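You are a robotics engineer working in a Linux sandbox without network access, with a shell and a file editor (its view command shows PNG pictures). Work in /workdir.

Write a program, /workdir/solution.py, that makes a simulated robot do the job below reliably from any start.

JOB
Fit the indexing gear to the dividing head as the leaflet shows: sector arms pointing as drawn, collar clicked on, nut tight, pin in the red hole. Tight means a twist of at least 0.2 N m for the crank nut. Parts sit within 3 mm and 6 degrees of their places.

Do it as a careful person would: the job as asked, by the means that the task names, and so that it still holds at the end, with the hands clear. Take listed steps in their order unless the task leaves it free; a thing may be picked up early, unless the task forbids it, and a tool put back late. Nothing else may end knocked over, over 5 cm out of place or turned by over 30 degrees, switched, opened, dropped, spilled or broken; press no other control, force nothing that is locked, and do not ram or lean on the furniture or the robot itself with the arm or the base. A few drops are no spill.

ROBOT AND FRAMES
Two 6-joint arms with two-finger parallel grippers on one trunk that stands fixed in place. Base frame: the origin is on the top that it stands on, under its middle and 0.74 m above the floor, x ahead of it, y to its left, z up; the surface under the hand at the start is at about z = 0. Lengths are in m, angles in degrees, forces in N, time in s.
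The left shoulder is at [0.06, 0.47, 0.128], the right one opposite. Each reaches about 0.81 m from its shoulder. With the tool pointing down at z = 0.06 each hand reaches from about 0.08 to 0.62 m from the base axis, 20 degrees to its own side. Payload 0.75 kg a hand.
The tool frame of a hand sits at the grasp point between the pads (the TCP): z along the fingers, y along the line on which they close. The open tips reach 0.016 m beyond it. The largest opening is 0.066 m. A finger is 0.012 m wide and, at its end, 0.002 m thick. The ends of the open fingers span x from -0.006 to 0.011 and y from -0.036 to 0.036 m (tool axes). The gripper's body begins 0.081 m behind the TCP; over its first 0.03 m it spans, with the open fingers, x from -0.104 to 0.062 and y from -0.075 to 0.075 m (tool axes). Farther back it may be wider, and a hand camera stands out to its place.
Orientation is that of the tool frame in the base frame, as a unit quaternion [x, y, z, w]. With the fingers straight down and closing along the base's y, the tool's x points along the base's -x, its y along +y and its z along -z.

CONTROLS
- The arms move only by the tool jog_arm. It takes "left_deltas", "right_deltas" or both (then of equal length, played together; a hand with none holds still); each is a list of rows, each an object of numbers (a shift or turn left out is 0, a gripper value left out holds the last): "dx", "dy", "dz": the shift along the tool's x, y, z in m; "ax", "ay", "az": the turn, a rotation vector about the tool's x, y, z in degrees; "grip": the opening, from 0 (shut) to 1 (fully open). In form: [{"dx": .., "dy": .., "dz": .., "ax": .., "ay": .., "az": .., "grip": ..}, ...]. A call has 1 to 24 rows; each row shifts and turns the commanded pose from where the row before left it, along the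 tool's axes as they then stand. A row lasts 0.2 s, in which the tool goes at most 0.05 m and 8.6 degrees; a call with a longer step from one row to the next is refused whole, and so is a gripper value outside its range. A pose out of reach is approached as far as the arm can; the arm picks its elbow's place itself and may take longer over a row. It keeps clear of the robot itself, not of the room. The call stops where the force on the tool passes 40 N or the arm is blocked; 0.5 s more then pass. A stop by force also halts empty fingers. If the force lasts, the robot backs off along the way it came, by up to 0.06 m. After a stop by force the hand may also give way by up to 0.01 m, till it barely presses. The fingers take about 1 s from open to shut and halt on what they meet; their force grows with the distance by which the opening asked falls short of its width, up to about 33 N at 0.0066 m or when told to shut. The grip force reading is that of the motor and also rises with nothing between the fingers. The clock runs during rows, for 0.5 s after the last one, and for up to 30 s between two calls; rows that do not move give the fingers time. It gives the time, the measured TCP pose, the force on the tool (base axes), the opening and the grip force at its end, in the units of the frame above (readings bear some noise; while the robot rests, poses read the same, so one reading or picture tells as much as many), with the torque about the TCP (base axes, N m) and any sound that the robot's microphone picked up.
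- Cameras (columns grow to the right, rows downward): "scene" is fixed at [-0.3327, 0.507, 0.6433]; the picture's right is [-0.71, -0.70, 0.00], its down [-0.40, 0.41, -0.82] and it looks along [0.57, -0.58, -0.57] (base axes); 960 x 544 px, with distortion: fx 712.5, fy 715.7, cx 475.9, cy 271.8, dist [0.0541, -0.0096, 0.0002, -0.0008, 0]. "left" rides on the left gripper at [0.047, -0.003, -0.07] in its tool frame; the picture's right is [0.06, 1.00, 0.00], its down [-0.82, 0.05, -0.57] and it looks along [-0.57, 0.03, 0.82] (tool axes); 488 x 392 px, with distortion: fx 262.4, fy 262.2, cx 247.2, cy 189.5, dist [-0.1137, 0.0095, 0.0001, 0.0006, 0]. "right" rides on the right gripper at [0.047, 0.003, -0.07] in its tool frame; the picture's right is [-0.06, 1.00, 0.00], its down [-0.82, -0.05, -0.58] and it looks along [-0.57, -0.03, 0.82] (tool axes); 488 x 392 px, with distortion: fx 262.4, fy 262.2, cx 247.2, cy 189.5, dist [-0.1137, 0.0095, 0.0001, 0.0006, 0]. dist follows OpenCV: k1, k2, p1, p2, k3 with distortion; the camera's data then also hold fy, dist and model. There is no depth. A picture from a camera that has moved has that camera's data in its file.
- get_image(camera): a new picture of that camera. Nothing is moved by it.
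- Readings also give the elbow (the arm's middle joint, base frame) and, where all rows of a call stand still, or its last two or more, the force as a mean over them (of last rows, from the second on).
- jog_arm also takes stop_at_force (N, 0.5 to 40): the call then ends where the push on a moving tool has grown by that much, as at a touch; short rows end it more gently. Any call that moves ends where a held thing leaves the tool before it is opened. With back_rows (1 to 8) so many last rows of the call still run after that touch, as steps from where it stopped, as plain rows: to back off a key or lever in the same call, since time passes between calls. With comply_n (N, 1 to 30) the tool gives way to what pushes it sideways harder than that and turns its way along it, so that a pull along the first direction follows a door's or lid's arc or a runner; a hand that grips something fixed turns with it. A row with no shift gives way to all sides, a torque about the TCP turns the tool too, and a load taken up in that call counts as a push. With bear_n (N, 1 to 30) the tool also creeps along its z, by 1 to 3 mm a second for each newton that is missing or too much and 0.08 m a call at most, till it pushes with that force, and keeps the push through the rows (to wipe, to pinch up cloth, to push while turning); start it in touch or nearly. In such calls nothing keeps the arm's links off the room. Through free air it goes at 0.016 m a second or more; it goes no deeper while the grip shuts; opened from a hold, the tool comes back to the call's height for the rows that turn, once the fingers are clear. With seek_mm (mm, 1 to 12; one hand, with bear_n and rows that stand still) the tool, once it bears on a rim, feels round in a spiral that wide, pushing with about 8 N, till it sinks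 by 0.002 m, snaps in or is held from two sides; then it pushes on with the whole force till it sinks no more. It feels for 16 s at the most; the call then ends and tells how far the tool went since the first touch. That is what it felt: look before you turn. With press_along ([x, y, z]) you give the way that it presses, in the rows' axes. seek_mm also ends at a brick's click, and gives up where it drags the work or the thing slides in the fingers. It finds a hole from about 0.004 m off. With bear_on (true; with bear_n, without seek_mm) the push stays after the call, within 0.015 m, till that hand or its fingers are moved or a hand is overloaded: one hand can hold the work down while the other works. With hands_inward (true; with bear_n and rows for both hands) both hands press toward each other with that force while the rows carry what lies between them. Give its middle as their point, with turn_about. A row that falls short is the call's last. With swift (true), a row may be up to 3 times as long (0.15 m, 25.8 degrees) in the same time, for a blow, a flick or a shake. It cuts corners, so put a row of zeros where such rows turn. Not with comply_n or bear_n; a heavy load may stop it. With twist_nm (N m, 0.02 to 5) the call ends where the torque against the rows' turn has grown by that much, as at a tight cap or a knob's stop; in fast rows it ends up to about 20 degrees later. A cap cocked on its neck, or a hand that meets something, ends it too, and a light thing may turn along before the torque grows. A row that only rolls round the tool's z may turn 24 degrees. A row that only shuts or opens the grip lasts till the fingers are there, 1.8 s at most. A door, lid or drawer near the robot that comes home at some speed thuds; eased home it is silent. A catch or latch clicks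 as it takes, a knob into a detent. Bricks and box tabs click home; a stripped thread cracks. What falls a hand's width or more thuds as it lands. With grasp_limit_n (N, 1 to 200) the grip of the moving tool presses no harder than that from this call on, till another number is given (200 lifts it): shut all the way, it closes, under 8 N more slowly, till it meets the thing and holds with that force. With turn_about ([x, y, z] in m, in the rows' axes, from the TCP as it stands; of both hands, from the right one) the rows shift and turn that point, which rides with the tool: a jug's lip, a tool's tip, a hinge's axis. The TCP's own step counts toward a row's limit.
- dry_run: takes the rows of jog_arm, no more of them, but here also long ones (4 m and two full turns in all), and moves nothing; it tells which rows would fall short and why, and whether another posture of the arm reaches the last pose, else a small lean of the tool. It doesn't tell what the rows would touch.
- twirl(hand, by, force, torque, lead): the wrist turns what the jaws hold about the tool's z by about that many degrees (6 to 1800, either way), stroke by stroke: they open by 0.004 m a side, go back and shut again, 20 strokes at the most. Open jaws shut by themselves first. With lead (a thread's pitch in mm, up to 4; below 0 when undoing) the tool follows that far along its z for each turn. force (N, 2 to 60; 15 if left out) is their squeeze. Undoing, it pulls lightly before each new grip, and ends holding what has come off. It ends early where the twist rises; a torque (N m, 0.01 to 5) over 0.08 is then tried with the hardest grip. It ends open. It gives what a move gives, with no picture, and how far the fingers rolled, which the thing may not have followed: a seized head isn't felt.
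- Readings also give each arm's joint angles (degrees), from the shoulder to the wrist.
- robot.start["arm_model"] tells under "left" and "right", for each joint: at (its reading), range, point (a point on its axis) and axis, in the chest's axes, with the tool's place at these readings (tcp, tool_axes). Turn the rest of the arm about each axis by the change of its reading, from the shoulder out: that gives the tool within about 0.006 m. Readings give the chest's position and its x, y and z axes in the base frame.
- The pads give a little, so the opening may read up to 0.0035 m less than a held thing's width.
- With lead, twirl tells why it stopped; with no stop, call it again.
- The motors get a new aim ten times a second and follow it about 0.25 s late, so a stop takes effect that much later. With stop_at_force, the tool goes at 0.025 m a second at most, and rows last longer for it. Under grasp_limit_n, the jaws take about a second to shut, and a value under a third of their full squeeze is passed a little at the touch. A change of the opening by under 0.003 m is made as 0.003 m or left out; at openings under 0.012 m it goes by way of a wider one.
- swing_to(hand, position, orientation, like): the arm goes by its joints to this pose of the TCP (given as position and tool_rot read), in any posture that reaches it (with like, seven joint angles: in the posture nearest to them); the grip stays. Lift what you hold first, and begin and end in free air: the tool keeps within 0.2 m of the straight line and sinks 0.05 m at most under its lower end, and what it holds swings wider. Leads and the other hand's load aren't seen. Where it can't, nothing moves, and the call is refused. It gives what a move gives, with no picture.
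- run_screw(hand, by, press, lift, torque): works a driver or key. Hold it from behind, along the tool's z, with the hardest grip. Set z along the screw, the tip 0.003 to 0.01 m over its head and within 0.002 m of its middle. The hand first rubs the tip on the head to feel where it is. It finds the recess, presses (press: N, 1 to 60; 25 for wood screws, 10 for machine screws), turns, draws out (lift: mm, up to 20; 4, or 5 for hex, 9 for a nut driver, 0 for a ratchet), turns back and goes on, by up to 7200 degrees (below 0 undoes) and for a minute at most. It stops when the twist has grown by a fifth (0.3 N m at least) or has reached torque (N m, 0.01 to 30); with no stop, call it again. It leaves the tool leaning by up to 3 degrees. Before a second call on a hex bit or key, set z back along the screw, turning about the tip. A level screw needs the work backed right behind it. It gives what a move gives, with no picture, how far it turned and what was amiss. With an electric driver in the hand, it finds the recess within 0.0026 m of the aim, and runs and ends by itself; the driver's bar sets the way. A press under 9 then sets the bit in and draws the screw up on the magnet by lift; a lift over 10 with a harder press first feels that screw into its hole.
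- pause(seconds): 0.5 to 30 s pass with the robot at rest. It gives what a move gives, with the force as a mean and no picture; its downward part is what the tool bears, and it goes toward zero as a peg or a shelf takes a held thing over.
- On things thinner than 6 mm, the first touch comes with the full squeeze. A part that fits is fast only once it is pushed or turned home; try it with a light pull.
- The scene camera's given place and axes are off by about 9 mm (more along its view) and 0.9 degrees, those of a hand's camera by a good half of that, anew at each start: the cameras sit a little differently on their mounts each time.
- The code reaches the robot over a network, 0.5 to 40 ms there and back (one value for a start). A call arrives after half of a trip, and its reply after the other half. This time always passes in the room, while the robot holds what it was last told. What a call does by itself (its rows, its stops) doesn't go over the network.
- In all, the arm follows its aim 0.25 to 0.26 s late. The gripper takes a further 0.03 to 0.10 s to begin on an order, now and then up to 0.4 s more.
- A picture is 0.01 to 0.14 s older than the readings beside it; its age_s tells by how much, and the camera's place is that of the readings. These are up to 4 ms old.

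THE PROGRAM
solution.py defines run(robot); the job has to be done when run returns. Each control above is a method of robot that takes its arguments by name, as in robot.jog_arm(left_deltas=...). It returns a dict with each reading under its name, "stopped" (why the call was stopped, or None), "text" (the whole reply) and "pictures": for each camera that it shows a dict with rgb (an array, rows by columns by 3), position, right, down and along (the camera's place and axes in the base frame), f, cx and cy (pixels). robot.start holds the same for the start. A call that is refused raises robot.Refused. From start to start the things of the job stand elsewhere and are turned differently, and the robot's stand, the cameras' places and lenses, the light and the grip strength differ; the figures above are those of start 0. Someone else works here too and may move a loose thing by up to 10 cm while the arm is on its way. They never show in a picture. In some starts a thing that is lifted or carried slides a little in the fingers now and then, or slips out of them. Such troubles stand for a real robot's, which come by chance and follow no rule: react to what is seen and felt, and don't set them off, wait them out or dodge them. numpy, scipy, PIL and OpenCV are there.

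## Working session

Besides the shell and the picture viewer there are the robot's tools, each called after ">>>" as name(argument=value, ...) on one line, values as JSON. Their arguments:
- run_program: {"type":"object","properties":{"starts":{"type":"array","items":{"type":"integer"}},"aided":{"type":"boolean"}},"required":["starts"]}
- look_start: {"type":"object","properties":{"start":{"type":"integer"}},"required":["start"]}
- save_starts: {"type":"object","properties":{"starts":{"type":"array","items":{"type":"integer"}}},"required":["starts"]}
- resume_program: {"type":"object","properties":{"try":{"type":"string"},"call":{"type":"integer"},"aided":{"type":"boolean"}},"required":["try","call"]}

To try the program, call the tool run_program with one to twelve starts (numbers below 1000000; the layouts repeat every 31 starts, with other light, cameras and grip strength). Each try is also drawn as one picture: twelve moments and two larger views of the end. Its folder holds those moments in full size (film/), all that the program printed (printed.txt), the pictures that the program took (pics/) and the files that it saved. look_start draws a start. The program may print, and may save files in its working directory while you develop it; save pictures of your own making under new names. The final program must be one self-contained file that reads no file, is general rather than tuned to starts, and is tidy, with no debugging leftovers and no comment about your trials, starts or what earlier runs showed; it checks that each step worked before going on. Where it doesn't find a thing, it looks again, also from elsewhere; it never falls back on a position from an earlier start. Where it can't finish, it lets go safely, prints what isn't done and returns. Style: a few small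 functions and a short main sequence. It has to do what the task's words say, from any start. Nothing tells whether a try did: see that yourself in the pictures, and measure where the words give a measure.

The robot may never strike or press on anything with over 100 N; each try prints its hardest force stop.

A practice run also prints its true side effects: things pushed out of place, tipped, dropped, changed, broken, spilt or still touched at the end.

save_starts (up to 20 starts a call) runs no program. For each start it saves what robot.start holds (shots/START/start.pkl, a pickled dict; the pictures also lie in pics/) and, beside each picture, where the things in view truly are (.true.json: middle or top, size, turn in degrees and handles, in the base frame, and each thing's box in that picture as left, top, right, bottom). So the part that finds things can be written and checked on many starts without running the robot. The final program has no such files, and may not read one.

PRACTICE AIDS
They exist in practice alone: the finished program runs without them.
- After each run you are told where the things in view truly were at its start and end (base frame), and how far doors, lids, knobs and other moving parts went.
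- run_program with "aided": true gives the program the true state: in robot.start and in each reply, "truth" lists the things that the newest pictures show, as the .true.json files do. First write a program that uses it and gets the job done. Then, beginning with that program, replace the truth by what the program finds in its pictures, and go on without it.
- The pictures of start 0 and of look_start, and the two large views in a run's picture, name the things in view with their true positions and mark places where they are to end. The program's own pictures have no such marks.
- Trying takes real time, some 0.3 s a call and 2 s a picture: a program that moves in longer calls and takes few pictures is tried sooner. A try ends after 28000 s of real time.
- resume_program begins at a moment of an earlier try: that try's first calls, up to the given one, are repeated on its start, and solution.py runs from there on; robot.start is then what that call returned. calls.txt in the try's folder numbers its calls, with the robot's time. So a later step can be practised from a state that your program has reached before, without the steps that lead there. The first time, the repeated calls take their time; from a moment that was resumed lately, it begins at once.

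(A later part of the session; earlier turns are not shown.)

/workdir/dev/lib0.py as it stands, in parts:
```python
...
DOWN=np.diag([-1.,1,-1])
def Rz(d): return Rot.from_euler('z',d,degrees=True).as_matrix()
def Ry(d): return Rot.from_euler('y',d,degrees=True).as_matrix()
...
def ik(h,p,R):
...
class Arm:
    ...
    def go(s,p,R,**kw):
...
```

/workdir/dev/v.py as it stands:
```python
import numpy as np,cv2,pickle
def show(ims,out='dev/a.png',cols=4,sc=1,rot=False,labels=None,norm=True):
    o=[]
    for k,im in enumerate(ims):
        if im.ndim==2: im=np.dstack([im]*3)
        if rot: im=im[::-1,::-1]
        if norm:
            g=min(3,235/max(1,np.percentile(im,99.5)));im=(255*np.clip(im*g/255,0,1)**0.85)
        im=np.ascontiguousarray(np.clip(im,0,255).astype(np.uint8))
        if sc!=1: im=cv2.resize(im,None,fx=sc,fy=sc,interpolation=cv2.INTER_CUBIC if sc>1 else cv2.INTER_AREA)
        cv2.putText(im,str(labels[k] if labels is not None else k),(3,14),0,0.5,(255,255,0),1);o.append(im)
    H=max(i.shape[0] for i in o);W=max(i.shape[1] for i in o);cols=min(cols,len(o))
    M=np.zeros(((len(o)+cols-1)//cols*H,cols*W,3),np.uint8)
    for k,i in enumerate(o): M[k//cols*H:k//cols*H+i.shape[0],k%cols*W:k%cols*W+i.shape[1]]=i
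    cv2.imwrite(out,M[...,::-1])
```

View /workdir/dev/a.png

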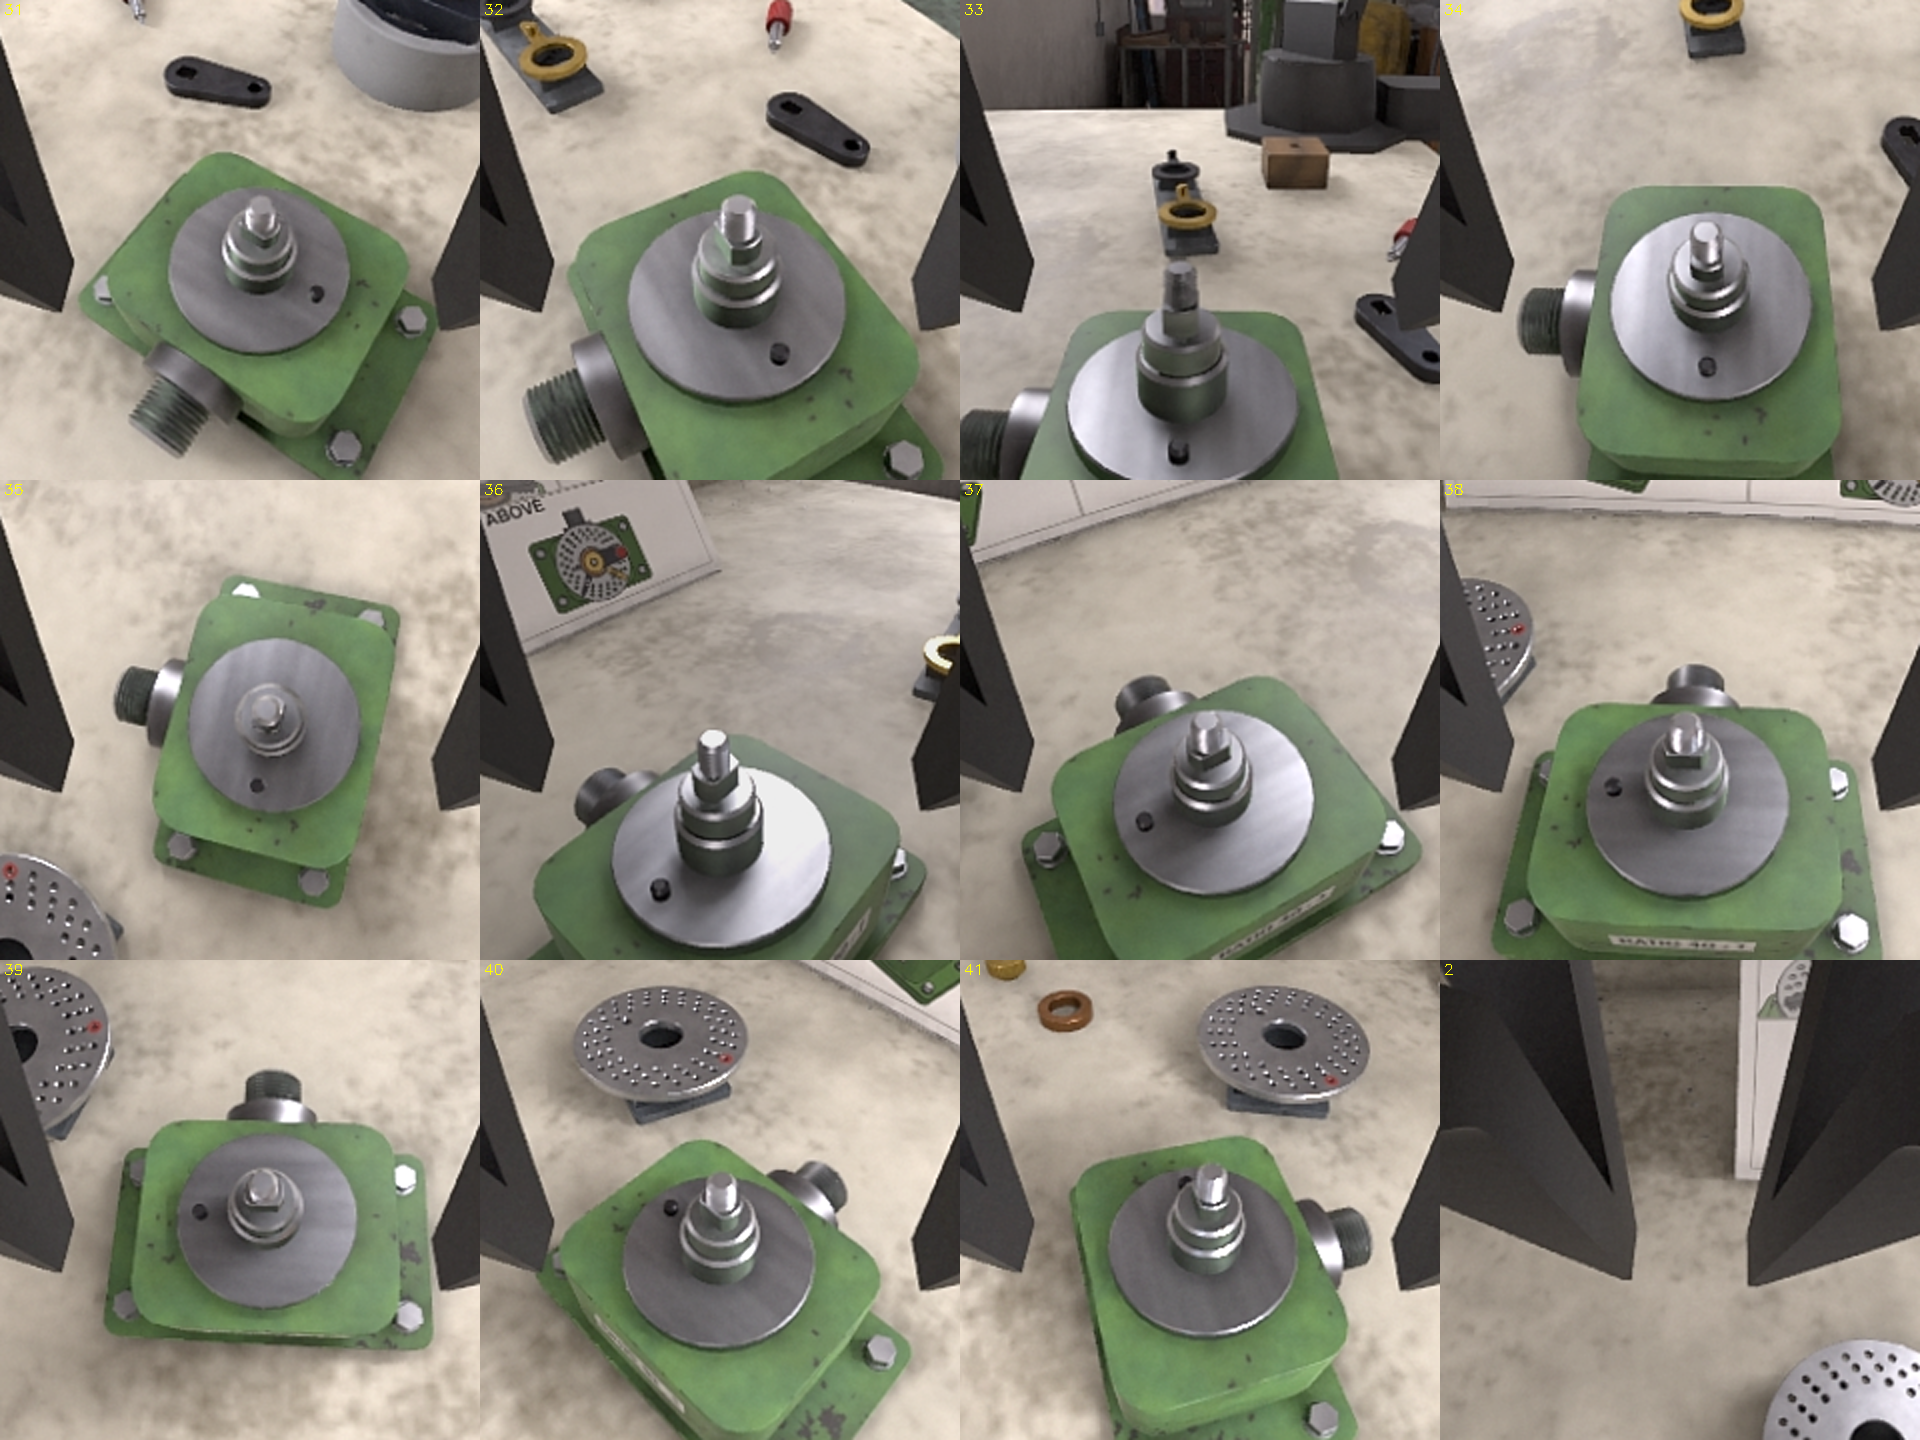

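```bash
cd /workdir && cat > dev/sfm.py <<'E'
import sys,numpy as np,cv2,pickle
from scipy.spatial.transform import Rotation as Rot
from v import show
def K(c): return np.array([[c['f'],0,c['cx']],[0,c['fy'],c['cy']],[0,0,1]])
def proj(c,T,P):
    d=(P-T[:3,3])@T[:3,:3];z=np.maximum(d[...,2],1e-3);x=d[...,0]/z;y=d[...,1]/z
    k1,k2,p1,p2,k3=c['dist'];r=x*x+y*y;k=1+k1*r+k2*r*r
    return np.stack([c['f']*(x*k+2*p1*x*y+p2*(r+2*x*x))+c['cx'],c['fy']*(y*k+p1*(r+2*y*y)+2*p2*x*y)+c['cy']],-1)
def rays(c,uv):
    n=cv2.undistortPointsIter(np.array(uv,float).reshape(-1,1,2),K(c),np.array(c['dist']),None,None,(3,40,1e-9))[:,0]
    return np.c_[n,np.ones(len(n))]
def pose(c):
    T=np.eye(4);T[:3,:3]=Rot.from_matrix(np.array([c['right'],c['down'],c['along']]).T).as_matrix();T[:3,3]=c['position'];return T
def ground(T,r,z=0):
    d=r@T[:3,:3].T;return T[:3,3]+d*((z-T[2,3])/d[:,2])[:,None]
S=0.001;X0,Y0=-0.1,-0.5
Y,X=np.meshgrid(Y0+S*np.arange(1000),X0+S*np.arange(700));G=np.stack([X,Y,0*X],-1)
def ortho(c,T,leaf):
    uv=proj(c,T,G).astype(np.float32)
    im=c['rgb'].astype(np.float32);b=cv2.GaussianBlur(im,(0,0),1.5);g=b.mean(2)
    ref=np.median(b[g>np.percentile(g,55)],0);ch=b/ref;ch=ch/ch.mean(2,keepdims=True).clip(1e-3)
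    ok=(g>0.5*ref.mean())&(np.abs(ch-1).max(2)<0.17)
    ok=cv2.erode(ok.astype(np.uint8),np.ones((9,9)),borderValue=0)
    m=cv2.remap(ok,uv[...,0],uv[...,1],cv2.INTER_NEAREST)>0
    m&=np.hypot(X-T[0,3],Y-T[1,3])<1.5*T[2,3]
    m&=(X<leaf)&(X>-0.04)
    o=np.log(cv2.remap(im.mean(2),uv[...,0],uv[...,1],cv2.INTER_LINEAR)+5);mf=m.astype(np.float32)
    bl=lambda s:cv2.GaussianBlur(o*mf,(0,0),s)/(cv2.GaussianBlur(mf,(0,0),s)+1e-6)
    return (bl(1.0)-bl(5))*mf,m
def solve(Ts,T0,M,fix=1.0):
    n=len(Ts)
    for it in range(12):
        H=np.zeros((6*n,6*n));b=np.zeros(6*n);al=[]
        def upd(T,d):
            T=T.copy();T[:3,3]+=d[:3];T[:3,:3]=Rot.from_rotvec(d[3:]).as_matrix()@T[:3,:3];return T
        Ds=[[upd(T,np.eye(6)[k]*1e-6) for k in range(6)] for T in Ts]
        for i,j,ri,rj in M:
            def f(A,B): return ((ground(A,ri)-ground(B,rj))[:,:2]/(A[2,3]+B[2,3])*0.4*1e3)
            r=f(Ts[i],Ts[j]);e=np.linalg.norm(r,axis=1);al.append(e)
            J=np.stack([(f(D,Ts[j])-r).ravel() for D in Ds[i]]+[(f(Ts[i],D)-r).ravel() for D in Ds[j]],1)/1e-6
            sc=max(0.35,fix*10*0.5**it);w=np.repeat(1/(1+(e/sc)**2)**(1 if it<7 else 2),2)/0.3**2
            ix=np.r_[6*i:6*i+6,6*j:6*j+6];H[np.ix_(ix,ix)]+=J.T@(J*w[:,None]);b[ix]+=J.T@(w*r.ravel())
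        for i in range(n):
            r=np.r_[Ts[i][:3,3]-T0[i][:3,3],Rot.from_matrix(Ts[i][:3,:3]@T0[i][:3,:3].T).as_rotvec()];w=np.array([1/0.03**2]*3+[1/0.2**2]*3)
            H[6*i:6*i+6,6*i:6*i+6]+=np.diag(w);b[6*i:6*i+6]+=w*r
        d=-np.linalg.solve(H,b);Ts=[upd(T,d[6*i:6*i+6]) for i,T in enumerate(Ts)]
    al=np.concatenate(al);print('pairs',len(M),'pts',len(al),'median',np.median(al),(al<0.6).mean())
    sig=np.array([np.sqrt(np.diag(np.linalg.inv(H[6*i:6*i+6,6*i:6*i+6]))) for i in range(n)])
    return Ts,sig
if __name__=='__main__':
    run=sys.argv[1];leaf=float(sys.argv[2])
    log=[l for l in pickle.load(open(run+'/log.pkl','rb')) if l['tag']!='scene']
    cs=[l['pic'] for l in log];T0=[pose(c) for c in cs];Ts=list(T0);n=len(cs)
    sift=cv2.SIFT_create(contrastThreshold=0.02);F=[]
    def back(i,px):
        P=np.c_[X0+S*px[:,1],Y0+S*px[:,0],0*px[:,0]];d=(P-Ts[i][:3,3])@Ts[i][:3,:3];return d/d[:,2:]
    for i in range(n):
        o,m=ortho(cs[i],Ts[i],leaf);k,d=sift.detectAndCompute(np.clip(128+o*1500,0,255).astype(np.uint8),cv2.erode(m.astype(np.uint8),np.ones((7,7))))
        F.append((np.array([p.pt for p in k]),d))
    M=[];bf=cv2.BFMatcher()
    for i in range(n):
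        for j in range(i):
            if len(F[i][0])<10 or len(F[j][0])<10 or np.linalg.norm(F[i][0].mean(0)-F[j][0].mean(0))>250: continue
            mm=[a for a,b in bf.knnMatch(F[i][1],F[j][1],k=2) if a.distance<0.75*b.distance]
            if len(mm)<12: continue
            a=F[i][0][[m.queryIdx for m in mm]];b=F[j][0][[m.trainIdx for m in mm]];k=np.linalg.norm(a-b,axis=1)<70;a=a[k];b=b[k]
            if len(a)<12: continue
            H,k=cv2.findHomography(a,b,cv2.RANSAC,1.5);k=k.ravel()>0
            if k.sum()>=12: M.append((i,j,back(i,a[k]),back(j,b[k])))
    Ts,sig=solve(Ts,T0,M)
    for rep in range(2):
        O=[ortho(cs[i],Ts[i],leaf) for i in range(n)];O=[(np.clip(128+o*1500,0,255).astype(np.uint8),cv2.erode(m.astype(np.uint8),np.ones((21,21)))[::16,::16]>0) for o,m in O];M=[]
        for i in range(n):
            for j in range(i):
                r,c=np.nonzero(O[i][1]&O[j][1])
                if len(r)<15: continue
                a=np.c_[c,r].astype(np.float32)*16
                b,st,err=cv2.calcOpticalFlowPyrLK(O[i][0],O[j][0],a,None,winSize=(21,21),maxLevel=1-rep)
                nc=np.array([np.corrcoef(cv2.getRectSubPix(O[i][0],(21,21),tuple(map(float,p))).ravel(),cv2.getRectSubPix(O[j][0],(21,21),tuple(map(float,q))).ravel()+np.arange(441)*1e-9)[0,1] for p,q in zip(a,b)])
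                k=(st.ravel()>0)&(nc>0.8)
                if k.sum()>=6: M.append((i,j,back(i,a[k]),back(j,b[k])))
        Ts,sig=solve(Ts,T0,M,0.2)
    print(np.round(sig[:,:3].max(1)*1e3,2))
    pickle.dump((Ts,sig),open(run+'/sfm.pkl','wb'))
E
(time ./py dev/sfm.py runs/006_start6 0.40) 2>&1 | grep -v Warn | tail -15 &
./py dev/sfm.py runs/006_start0 0.41 2>&1 | tail -10; wait; ./py dev/sfm.py runs/006_start4 0.39 2>&1 | tail -10
```

```text
pairs 2051 pts 206765 median 0.39064182479244636 0.7195366720673229
pairs 2367 pts 114605 median 0.21490161449210604 0.9101522621177086
pairs 2368 pts 114491 median 0.21496096443224502 0.908420749229197
[0.12 0.11 0.11 0.11 0.12 0.13 0.06 0.12 0.07 0.08 0.16 0.08 0.08 0.09
 0.19 0.05 0.13 0.07 0.35 0.06 0.08 0.05 0.06 0.06 0.07 0.09 0.06 0.06
 0.04 0.06 0.06 0.05 0.07 0.16 0.05 0.04 0.11 0.05 0.06 0.04 0.05 0.05
 0.09 0.09 0.09 0.09 0.09 0.04 0.1  0.11 0.07 0.06 0.04 0.05 0.13 0.07
 0.15 0.06 0.05 0.05 0.04 0.04 0.04 0.06 0.07 0.06 0.05 0.07 0.05 0.08
 0.06 0.05 0.07 0.05 0.07 0.14 0.06 0.06 0.04 0.06 0.04 0.07 0.06]

real	1m47.041s
user	1m39.816s
sys	0m2.354s
pairs 1892 pts 124047 median 0.4405026807906513 0.6665457447580353
pairs 2366 pts 95844 median 0.24705381233804305 0.8859813864195986
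pairs 2367 pts 95894 median 0.24667701324590346 0.8868438067032348
[0.15 0.14 0.15 0.14 0.14 0.08 0.08 0.16 0.08 0.1  0.12 0.13 0.12 0.08
 0.15 0.07 0.06 0.11 0.12 0.07 0.13 0.06 0.1  0.07 0.07 0.15 0.06 0.1
 0.05 0.05 0.07 0.06 0.1  0.44 0.06 0.05 0.09 0.07 0.06 0.04 0.07 0.06
 0.11 0.12 0.13 0.1  0.11 0.04 0.09 0.14 0.07 0.06 0.05 0.05 0.15 0.06
 0.16 0.06 0.05 0.06 0.04 0.05 0.05 0.06 0.09 0.06 0.05 0.09 0.06 0.07
 0.05 0.05 0.12 0.06 0.07 0.38 0.06 0.06 0.07 0.06 0.04 0.07 0.07]
pairs 1918 pts 93451 median 0.49830978841428564 0.6070026002932017
pairs 2417 pts 81438 median 0.2542558073613249 0.9003782018222451
pairs 2420 pts 81571 median 0.2542045916587881 0.8999644481494649
[0.18 0.18 0.18 0.18 0.18 0.1  0.07 0.2  0.1  0.15 0.27 0.12 0.14 0.12
 0.25 0.07 0.07 0.09 0.38 0.07 0.15 0.06 0.13 0.09 0.07 0.13 0.08 0.08
 0.05 0.08 0.1  0.07 0.09 0.26 0.11 0.05 0.1  0.06 0.05 0.05 0.05 0.06
 0.18 0.19 0.2  0.19 0.18 0.07 0.16 0.21 0.11 0.13 0.08 0.07 0.2  0.1
 0.24 0.09 0.05 0.07 0.05 0.06 0.06 0.06 0.15 0.08 0.05 0.1  0.07 0.11
 0.06 0.07 0.21 0.07 0.08 0.31 0.09 0.05 0.05 0.05 0.05 0.06 0.05]
```

```bash
cd /workdir && cat > dev/errm.py <<'E'
import sys,numpy as np,pickle
from scipy.spatial.transform import Rotation as Rot
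from scipy.optimize import least_squares
from lib0 import ik,Rz,Ry
from sfm import pose
np.set_printoptions(linewidth=200,suppress=True,precision=2)
def H(R=np.eye(3),t=(0,0,0)):
    T=np.eye(4);T[:3,:3]=R;T[:3,3]=t;return T
def E(d): return H(Rot.from_rotvec(np.radians(d[3:])).as_matrix(),np.array(d[:3])*1e-3)
def Lg(T): return np.r_[T[:3,3]*1e3,np.degrees(Rot.from_matrix(T[:3,:3]).as_rotvec())]
def frames(h,q):
    s=-1 if h=='left' else 1
    F=[H(Rz(q[0]),[0.06,-s*0.47,0.128])]
    for R,t in[(Ry(q[1]),[0,0,0]),(Ry(q[2]),[0.0595,0,0.3]),(Rz(q[3]),[0,0,0.2]),(Ry(q[4]),[0,0,0.1]),(Rz(q[5]),[0,0,0.1997])]: F.append(F[-1]@H(R,t))
    return F
def fk(h,q): return frames(h,q)[-1]
def iq(h,T):
    s=-1 if h=='left' else 1
    return ik(h,T[:3,3],T[:3,:3])[[0,1,3,4,5,6]]*[s,1,1,s,1,s]
def load(run):
    log=[l for l in pickle.load(open(run+'/log.pkl','rb')) if l['tag']!='scene'];Ts,sig=pickle.load(open(run+'/sfm.pkl','rb'))
    for l,T in zip(log,Ts):
        h=l['h'];l['T']=T;l['Tr']=H(Rot.from_quat(l['read'][h+'_tool_rot']).as_matrix(),l['read'][h+'_position']);l['C']=pose(l['pic'])
    for h in['left','right']:
        ls=[l for l in log if l['h']==h];ms=np.array([Lg(np.linalg.inv(l['Tr'])@l['C']) for l in ls]);M=E(ms.mean(0))
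        for l in ls: l['M']=M;l['q']=iq(h,l['C']@np.linalg.inv(M));l['qc']=iq(h,H(l['cR'],l['cp']));l['ms']=ms
    return log
if __name__=='__main__':
  for run in sys.argv[1:]:
    log=load(run);print(run,log[0]['ms'].mean(0),log[0]['ms'].std(0),log[-1]['ms'].mean(0))
    for name,feat in[('off',lambda l:[1]),('off+fr',lambda l:[1,l['qc']-l['q']])]:
        nf=len(feat(log[0]));n=6+6*nf
        def res(x):
            r=[]
            for l in log:
                p=x[4:4+n] if l['h']=='left' else x[4+n:]
                dq=sum(p[6+6*k:12+6*k]*f for k,f in enumerate(feat(l)))
                Tm=fk(l['h'],l['q']+dq)@H(t=p[:3]*1e-3)@l['M']@E([0,0,0,*p[3:6]])
                T=l['T'].copy();T[:3,3]*=1+x[3]/100;T=E([x[0],x[1],0,0,0,x[2]])@T
                r.append(np.r_[(T[:3,3]-Tm[:3,3])*1e3,3*np.degrees(Rot.from_matrix(T[:3,:3]@Tm[:3,:3].T).as_rotvec())])
            return np.array(r)
        s=least_squares(lambda x:np.r_[res(x).ravel(),x*0.01],np.zeros(4+2*n));x=s.x
        print(name,'rms',res(x).std(0)/[1,1,1,3,3,3],'gauge',x[:4]);print(x[4:].reshape(2,-1))
E
./py dev/errm.py runs/006_start6 runs/006_start0 runs/006_start4
```

```text
runs/006_start6 [ 47.18  -2.06 -70.86 -28.   -26.5   83.66] [0.15 0.18 0.17 0.1  0.11 0.06] [ 48.01   4.46 -70.23 -26.77 -28.49  90.28]
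off rms [0.53 0.6  0.73 0.13 0.12 0.08] gauge [-0.97  2.84 -0.86  0.58]
[[-4.24  0.25  1.34 -0.22  0.47 -0.72 -1.22  0.44 -1.15  4.15  1.45 -0.91]
 [ 4.72  0.1  -6.53 -0.6  -0.73  1.72  1.28  0.29 -0.33 -2.79 -0.66  1.53]]
off+fr rms [0.53 0.57 0.7  0.12 0.1  0.08] gauge [-1.03  2.88 -0.87  0.59]
[[-4.25  0.23  1.38 -0.24  0.48 -0.76 -1.22  0.45 -1.16  4.16  1.48 -0.86  0.1  -0.02  0.05  0.25 -0.03  0.03]
 [ 4.76  0.11 -6.43 -0.59 -0.74  1.72  1.26  0.28 -0.34 -2.76 -0.67  1.54 -0.17 -0.03 -0.04 -0.14 -0.09 -0.12]]
runs/006_start0 [ 47.18  -2.06 -70.89 -28.05 -26.46  83.61] [0.19 0.2  0.22 0.06 0.06 0.04] [ 48.08   4.44 -70.19 -26.86 -28.5   90.2 ]
off rms [0.36 0.35 0.44 0.07 0.06 0.06] gauge [-4.55 -4.16  1.65  2.1 ]
[[  5.78   0.07  -2.12   0.4    1.11  -1.7    0.16   0.3   -0.1    0.61   0.84  -1.72]
 [ -0.02  -1.63 -10.87   0.52   1.08  -1.05  -0.01  -0.16  -0.06   0.91  -0.69  -2.84]]
off+fr rms [0.33 0.33 0.38 0.07 0.06 0.05] gauge [-4.64 -4.2   1.65  2.08]
[[  5.79   0.06  -2.02   0.41   1.12  -1.7    0.14   0.3   -0.09   0.61   0.83  -1.72  -0.05  -0.04  -0.1   -0.05  -0.12  -0.11]
 [  0.03  -1.57 -10.77   0.52   1.08  -1.05  -0.01  -0.18  -0.05   0.93  -0.7   -2.83  -0.12  -0.02  -0.08  -0.09  -0.08  -0.07]]
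runs/006_start4 [ 47.19  -2.07 -70.83 -28.09 -26.46  83.6 ] [0.19 0.18 0.21 0.06 0.04 0.05] [ 48.03   4.44 -70.16 -26.87 -28.53  90.18]
off rms [0.65 0.74 0.68 0.09 0.08 0.07] gauge [-4.05 -5.41  1.59  1.67]
[[ 7.55 -2.73 -8.06 -0.19  0.46 -0.61  0.84 -0.49  0.87 -1.7  -1.33 -2.75]
 [-3.48 -4.36 -1.32 -0.08 -0.3   0.02 -1.54 -0.76  0.72  5.01 -1.36 -3.18]]
off+fr rms [0.61 0.69 0.62 0.09 0.08 0.07] gauge [-4.16 -5.22  1.6   1.67]
[[ 7.54 -2.74 -8.06 -0.19  0.47 -0.61  0.84 -0.55  0.92 -1.71 -1.35 -2.75 -0.13 -0.04 -0.14 -0.01 -0.14 -0.15]
 [-3.46 -4.34 -1.27 -0.08 -0.3   0.03 -1.53 -0.74  0.69  5.02 -1.37 -3.17 -0.1  -0.01 -0.03 -0.06 -0.06 -0.09]]
```

```bash
cd /workdir && cat > dev/errm2.py <<'E'
from errm import *
def grav(h,q):
    F=frames(h,q);ax=[2,1,1,2,1,2]
    com=[None,(F[1]@[0.02,0,0.2,1],0.9),(F[2]@[0,0,0.1,1],0.35),(F[3]@[0,0,0.05,1],0.4),(F[4]@[0,0,0.04,1],0.15),(F[5]@[-0.01,0,-0.1,1],0.6)]
    return np.array([sum(np.cross(c[:3]-F[i][:3,3],[0,0,-9.81*m])@F[i][:3,ax[i]] for c,m in com[max(i,1):]) for i in range(6)])
for run in sys.argv[1:]:
    log=load(run);print(run)
    for l in log: l['g']=grav(l['h'],l['q'])
    for name,feat in[('grav',lambda l:[1,l['g']]),('sin',lambda l:[1,np.sin(np.radians(l['q'])),np.cos(np.radians(l['q']))]),('grav+lin',lambda l:[1,l['g'],np.radians(l['q'])]),('grav+bl',lambda l:[1,l['g'],np.tanh(l['g']/0.05)*[0,0,0,1,1,0],np.tanh((l['qc']-l['q'])/0.1)])]:
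        nf=len(feat(log[0]));n=6+6*nf
        def res(x):
            r=[]
            for l in log:
                p=x[4:4+n] if l['h']=='left' else x[4+n:]
                dq=sum(p[6+6*k:12+6*k]*f for k,f in enumerate(feat(l)))
                Tm=fk(l['h'],l['q']+dq)@H(t=p[:3]*1e-3)@l['M']@E([0,0,0,*p[3:6]])
                T=l['T'].copy();T[:3,3]*=1+x[3]/100;T=E([x[0],x[1],0,0,0,x[2]])@T
                r.append(np.r_[(T[:3,3]-Tm[:3,3])*1e3,3*np.degrees(Rot.from_matrix(T[:3,:3]@Tm[:3,:3].T).as_rotvec())])
            return np.array(r)
        s=least_squares(lambda x:np.r_[res(x).ravel(),x*0.05],np.zeros(4+2*n),max_nfev=5,x_scale=30);x=s.x
        print(name,'rms',res(x).std(0)/[1,1,1,3,3,3],'gauge',x[:4]);print(x[4:].reshape(2,-1))
E
./py dev/errm2.py runs/006_start6 > dev/o1 & ./py dev/errm2.py runs/006_start4 > dev/o2; wait; cat dev/o1 dev/o2
```

```text
runs/006_start6
grav rms [0.57 0.6  0.66 0.13 0.12 0.07] gauge [-0.8   2.7  -0.87  0.54]
[[-4.32  0.24  1.15 -0.24  0.49 -0.76 -1.22  0.65 -2.06  4.14  1.4  -0.86  0.   -0.03  0.26  0.07  0.23  1.67]
 [ 4.69  0.08 -6.38 -0.61 -0.73  1.72  1.27  0.29 -0.09 -2.79 -0.65  1.53 -0.   -0.   -0.07  0.14  0.2  -1.31]]
sin rms [0.4  0.41 0.69 0.13 0.12 0.08] gauge [-1.03  3.08 -0.87  0.77]
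[[-4.17  0.31  1.61 -0.24  0.48 -0.76 -1.08  0.05 -1.71 -0.6   1.8  -0.79  0.11  0.33  0.4  -0.48 -0.14  0.02  0.05  0.37 -0.45  4.78 -0.15  0.02]
 [ 4.81  0.06 -6.17 -0.61 -0.71  1.72  1.36  1.1  -1.09 -3.73 -0.47  1.49 -0.11  0.28  0.51 -0.07  0.06  0.02 -0.02 -0.84 -0.51  0.94 -0.14  0.04]]
grav+lin rms [0.41 0.43 0.66 0.13 0.12 0.07] gauge [-0.82  2.82 -0.86  0.72]
[[-4.19  0.28  1.68 -0.23  0.48 -0.75 -1.12 -0.36 -3.66  4.15  1.63 -0.81  0.    0.18  0.45 -0.21 -0.32  2.8   0.04 -0.82  0.44 -0.3   0.01  0.  ]
 [ 4.76  0.06 -6.11 -0.61 -0.7   1.72  1.27  0.19 -2.39 -2.8  -0.37  1.49  0.    0.02  0.33  0.27 -0.53 -0.1  -0.04  0.22  0.43 -0.02 -0.05 -0.  ]]
grav+bl rms [0.57 0.55 0.65 0.11 0.1  0.08] gauge [-1.04  2.86 -0.87  0.58]
[[-4.31  0.22  1.36 -0.27  0.47 -0.76 -1.23  0.52 -2.32  4.14  1.47 -0.88  0.   -0.01  0.33  0.91 -0.54  2.5  -0.   -0.   -0.   -0.04  0.08  0.    0.02 -0.02  0.04  0.1  -0.05  0.  ]
 [ 4.74  0.09 -6.51 -0.6  -0.74  1.72  1.28  0.31  0.51 -2.78 -0.68  1.54  0.    0.   -0.24 -0.32 -0.11 -1.65 -0.   -0.   -0.    0.04  0.06  0.   -0.04 -0.04 -0.03 -0.04 -0.03 -0.04]]
runs/006_start4
grav rms [0.62 0.7  0.57 0.11 0.09 0.07] gauge [-4.38 -5.34  1.61  1.66]
[[ 7.5  -2.82 -7.27 -0.22  0.45 -0.6   0.81 -0.78  0.31 -1.7  -1.19 -2.81 -0.    0.03  0.15  0.84  0.12  2.16]
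 [-3.59 -4.26 -0.85 -0.11 -0.28  0.   -1.5  -0.88 -0.8   5.01 -1.28 -3.13 -0.    0.01  0.43  0.63 -0.08 -1.68]]
sin rms [0.39 0.41 0.47 0.12 0.09 0.06] gauge [-4.3  -5.49  1.6   1.44]
[[ 7.47 -2.9  -7.41 -0.18  0.48 -0.57  1.38 -0.74  1.32 -0.23 -1.7  -2.86  0.62 -0.29 -0.29 -0.25  0.19 -0.03 -0.22  0.19  0.62 -1.51  0.59 -0.01]
 [-3.53 -4.25 -1.06 -0.06 -0.33 -0.02 -1.31 -2.23  1.8   3.58 -2.15 -3.12 -0.13 -0.34 -0.82 -0.13  0.47  0.01 -0.09  1.45  0.84  1.45  0.74  0.03]]
grav+lin rms [0.4  0.47 0.46 0.12 0.09 0.07] gauge [-4.41 -5.25  1.59  1.42]
[[ 7.47 -2.9  -7.28 -0.17  0.48 -0.58  0.81 -0.51  2.25 -1.72 -0.37 -2.86  0.   -0.02 -0.07 -0.1  -0.71  1.07  0.06 -0.14 -0.58 -0.41 -0.73 -0.01]
 [-3.54 -4.22 -0.91 -0.07 -0.34 -0.   -1.41 -0.91  2.33  5.04 -0.89 -3.07  0.    0.02 -0.08 -0.19 -0.04 -2.96 -0.02 -0.6  -0.68 -0.36 -0.46 -0.01]]
grav+bl rms [0.59 0.66 0.55 0.11 0.09 0.07] gauge [-4.46 -5.28  1.6   1.71]
[[ 7.55 -2.8  -7.35 -0.21  0.47 -0.6   0.82 -0.79  0.98 -1.7  -1.19 -2.79 -0.    0.04 -0.03  1.2   0.5   0.53 -0.    0.    0.   -0.05 -0.05 -0.   -0.04 -0.04 -0.05  0.01 -0.04 -0.06]
 [-3.51 -4.26 -0.85 -0.1  -0.29  0.01 -1.52 -0.89 -0.66  5.   -1.28 -3.13  0.    0.01  0.39  0.9   0.41 -1.8  -0.    0.    0.   -0.04 -0.07  0.   -0.04  0.01 -0.02  0.01 -0.03 -0.03]]
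```

```bash
cd /workdir
cp dev/lib0.py solution.py; cat >> solution.py <<'E'
def H(R=np.eye(3),t=(0,0,0)):
    T=np.eye(4);T[:3,:3]=R;T[:3,3]=t;return T
def fk(h,q):
    s=-1 if h=='left' else 1
    F=H(Rz(q[0]),[0.06,-s*0.47,0.128])
    for R,t in[(Ry(q[1]),[0,0,0]),(Ry(q[2]),[0.0595,0,0.3]),(Rz(q[3]),[0,0,0.2]),(Ry(q[4]),[0,0,0.1]),(Rz(q[5]),[0,0,0.1997])]: F=F@H(R,t)
    return F
def iq(h,T):
    s=-1 if h=='left' else 1
    return ik(h,T[:3,3],T[:3,:3])[[0,1,3,4,5,6]]*[s,1,1,s,1,s]
def run(robot):
    global print
    pr=print
    print=lambda *a,**k:None
    L=Arm(robot,'left');R=Arm(robot,'right')
    log=[]
    R.go([0.3,-0.35,0.25],DOWN)
    for A,sg in((L,1),(R,-1)):
        for k,p in enumerate([[0.185,0,0.17],[0.15,sg*0.25,0.1],[0.31,sg*0.0,0.1]]):
            A.go([*A.cp[:2],0.17],A.cR);A.go([*p[:2],0.17],Rz(-sg*60)@DOWN);A.go(p,A.cR)
            q0=iq(A.h,H(A.cR,A.cp))
            seq=np.r_[np.arange(0,2.5,0.5),np.arange(2.5,-2.5,-0.2),np.arange(-2.5,2.6,0.2),2.5,2.5,2.5,-1,-1,-1,-1.5,-1.5,-2.5,-2.5,2.5,2.5]
            for s in seq:
                T=fk(A.h,q0+s*np.array([0.5,1,-1,0.7,0.7,0.7]));A.go(T[:3,3],T[:3,:3])
                log.append(dict(h=A.h,k=k,s=s,qc=iq(A.h,T),q=iq(A.h,H(A.R,A.p)),q0=q0,read={k:v for k,v in A.o.items() if k not in('pictures',)}))
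        A.go([*A.cp[:2],0.17],A.cR)
        A.go([0.3,sg*0.35,0.25],DOWN)
    pickle.dump(log,open('log.pkl','wb'))
E
```

```text
(no output)
```

>>> run_program(starts=[0,4], aided=true)

```text
start 0: the program ran to its end; ended at 329 s after 431 calls; force stops 0; side effects: none; picture: runs/007_start0/film.png
truly, at the start (base frame, m): index plate middle [0.275, 0.201, 0.027], turned -17.0 degrees; gold sector arm middle [0.323, -0.137, 0.022], turned -106.0 degrees; black sector arm middle [0.301, -0.214, 0.022], turned -106.0 degrees; index crank middle [0.345, 0.005, 0.004], turned 87.0 degrees; index pin middle [0.107, -0.005, 0.008], turned -148.0 degrees; spring collar middle [0.175, 0.25, 0.004], turned 20.0 degrees; crank nut middle [0.08, 0.123, 0.007], turned -113.0 degrees; arm rest middle [0.313, -0.172, 0.008], turned -106.0 degrees; disc rest middle [0.275, 0.201, 0.012], turned -52.0 degrees; leaflet middle [0.522, 0.043, 0.133], turned -88.0 degrees; pin block middle [0.11, -0.3, 0.015], turned -90.0 degrees
truly, at the end (base frame, m): index plate middle [0.275, 0.201, 0.027], turned -17.0 degrees; gold sector arm middle [0.323, -0.137, 0.022], turned -106.0 degrees; black sector arm middle [0.301, -0.214, 0.022], turned -106.0 degrees; index crank middle [0.345, 0.005, 0.004], turned 87.0 degrees; index pin middle [0.107, -0.005, 0.008], turned -148.0 degrees; spring collar middle [0.175, 0.25, 0.004], turned 20.0 degrees; crank nut middle [0.08, 0.123, 0.007], turned -113.0 degrees; disc rest middle [0.275, 0.201, 0.012], turned -52.0 degrees; arm rest middle [0.313, -0.172, 0.008], turned -106.0 degrees; pin block middle [0.11, -0.3, 0.015], turned -90.0 degrees; leaflet middle [0.522, 0.043, 0.133], turned -88.0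 degrees

start 4: the program ran to its end; ended at 328 s after 431 calls; force stops 0; side effects: none; picture: runs/007_start4/film.png
truly, at the start (base frame, m): index plate middle [0.314, 0.237, 0.027], turned -79.0 degrees; gold sector arm middle [0.291, -0.232, 0.022], turned -70.0 degrees; black sector arm middle [0.319, -0.307, 0.022], turned -70.0 degrees; index crank middle [0.078, -0.108, 0.004], turned -99.0 degrees; index pin middle [0.214, -0.167, 0.008], turned 141.0 degrees; spring collar middle [0.359, 0.08, 0.004], turned 15.0 degrees; crank nut middle [0.048, 0.165, 0.007], turned -54.0 degrees; leaflet middle [0.505, 0.073, 0.133], turned -88.0 degrees; disc rest middle [0.314, 0.237, 0.012], turned -114.0 degrees; arm rest middle [0.304, -0.266, 0.008], turned -70.0 degrees; pin block middle [0.11, -0.3, 0.015], turned -90.0 degrees
truly, at the end (base frame, m): index plate middle [0.314, 0.237, 0.027], turned -79.0 degrees; gold sector arm middle [0.291, -0.232, 0.022], turned -70.0 degrees; black sector arm middle [0.319, -0.307, 0.022], turned -70.0 degrees; index crank middle [0.078, -0.108, 0.004], turned -99.0 degrees; index pin middle [0.214, -0.167, 0.008], turned 141.0 degrees; spring collar middle [0.359, 0.08, 0.004], turned 15.0 degrees; crank nut middle [0.048, 0.165, 0.007], turned -54.0 degrees; arm rest middle [0.304, -0.266, 0.008], turned -70.0 degrees; disc rest middle [0.314, 0.237, 0.012], turned -114.0 degrees; pin block middle [0.11, -0.3, 0.015], turned -90.0 degrees; leaflet middle [0.505, 0.073, 0.133], turned -88.0 degrees
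```

```bash
cd /workdir; ./py -c "import matplotlib" ; cat > dev/fric.py <<'E'
from errm import *
import cv2
def jac(h,q):
    F=frames(h,q);ax=[2,1,1,2,1,2];p=F[-1][:3,3]
    return np.array([np.r_[np.cross(F[i][:3,ax[i]],p-F[i][:3,3]),F[i][:3,ax[i]]] for i in range(6)]).T
im=np.full((1200,1800,3),255,np.uint8);row=0
for run in['runs/007_start0','runs/007_start4']:
    log=pickle.load(open(run+'/log.pkl','rb'))
    for h in['left','right']:
        ls=[l for l in log if l['h']==h]
        e=np.array([l['qc']-l['q'] for l in ls]);tau=np.array([jac(h,l['q']).T@np.r_[l['read'][h+'_wrist_force'],l['read'][h+'_ft_torque']] for l in ls])
        pf=np.array([np.polyfit(e[:,j],tau[:,j],1) for j in range(6)])
        print(run,h,'Nm/deg',pf[:,0],'zero',-pf[:,1]/pf[:,0],'res',(tau-e*pf[:,0]-pf[:,1]).std(0))
        for k in range(3):
            m=[i for i,l in enumerate(ls) if l['k']==k];ee=e[m]*[1,1,-1,1,1,1]
            lo=ee[25:31].mean(0);hi=ee[50:56].mean(0);print('   half',(hi-lo)/2,'mid',(hi+lo)/2*[1,1,-1,1,1,1])
            for j in range(6):
                pts=np.array([[300*j+150+50*(ls[i]['qc']-ls[i]['q0'])[j],300*row+150-70*(ls[i]['q']-ls[i]['q0'])[j]] for i in m]).astype(np.int32)
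                col=[(255,0,0),(0,150,0),(0,0,255)][k];cv2.polylines(im,[pts],False,col,1)
                for p in pts: cv2.circle(im,tuple(map(int,p)),2,col,-1)
        row+=1
cv2.imwrite('dev/a.png',im)
E
./py dev/fric.py
```

```text
runs/007_start0 left Nm/deg [-0.61  0.56 -6.8  -0.73  5.38 -0.09] zero [ 0.22 -1.2   0.1  -0.39 -0.09  0.31] res [0.3  1.06 2.81 0.18 2.31 0.05]
   half [0.12 1.26 0.41 0.27 0.2  0.12] mid [ 0.17 -0.79  0.28 -0.48 -0.23  0.27]
   half [0.07 0.75 0.33 0.16 0.19 0.18] mid [ 0.29  0.26 -0.14 -0.45  0.02  0.47]
   half [0.09 1.34 0.48 0.22 0.35 0.23] mid [ 0.03 -0.93  0.31 -0.19 -0.23  0.13]
runs/007_start0 right Nm/deg [-1.36  0.62 -6.46 -0.76  4.85 -0.09] zero [-0.07 -1.09  0.08  0.35 -0.05 -0.04] res [0.31 1.04 2.86 0.19 2.4  0.04]
   half [0.12 1.23 0.42 0.16 0.23 0.15] mid [-0.15 -0.61  0.19  0.51 -0.2  -0.07]
   half [0.02 0.73 0.43 0.22 0.37 0.06] mid [-0.05  0.34 -0.11  0.31  0.09 -0.09]
   half [0.17 1.31 0.42 0.24 0.27 0.21] mid [-0.08 -0.73  0.2   0.32 -0.21  0.05]
runs/007_start4 left Nm/deg [-0.68  1.02 -7.26 -0.67  6.82 -0.08] zero [ 0.18 -0.83  0.03 -0.42 -0.03  0.23] res [0.28 1.24 2.84 0.19 2.57 0.05]
   half [0.06 1.24 0.57 0.32 0.21 0.07] mid [ 0.29 -0.57  0.01 -0.63 -0.07  0.25]
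   half [0.09 0.72 0.52 0.24 0.28 0.07] mid [ 0.21  0.25 -0.13 -0.43  0.1   0.41]
   half [0.18 1.28 0.48 0.17 0.29 0.26] mid [ 0.02 -0.65 -0.21 -0.25  0.1   0.07]
runs/007_start4 right Nm/deg [-0.58  1.05 -5.86 -0.68  3.85 -0.09] zero [-0.01 -0.94  0.28  0.39 -0.18 -0.13] res [0.31 1.36 3.62 0.17 3.19 0.04]
   half [0.09 1.24 0.55 0.25 0.19 0.13] mid [-0.14 -0.79  0.34  0.51 -0.35 -0.13]
   half [0.29 0.67 0.51 0.1  0.24 0.4 ] mid [-0.06  0.08 -0.04  0.34  0.08 -0.18]
   half [0.12 1.12 0.39 0.17 0.19 0.21] mid [-0.06 -1.26  0.89  0.3  -0.58  0.06]Traceback (most recent call last):
  File "<string>", line 1, in <module>
    import matplotlib
ModuleNotFoundError: No module named 'matplotlib'
```

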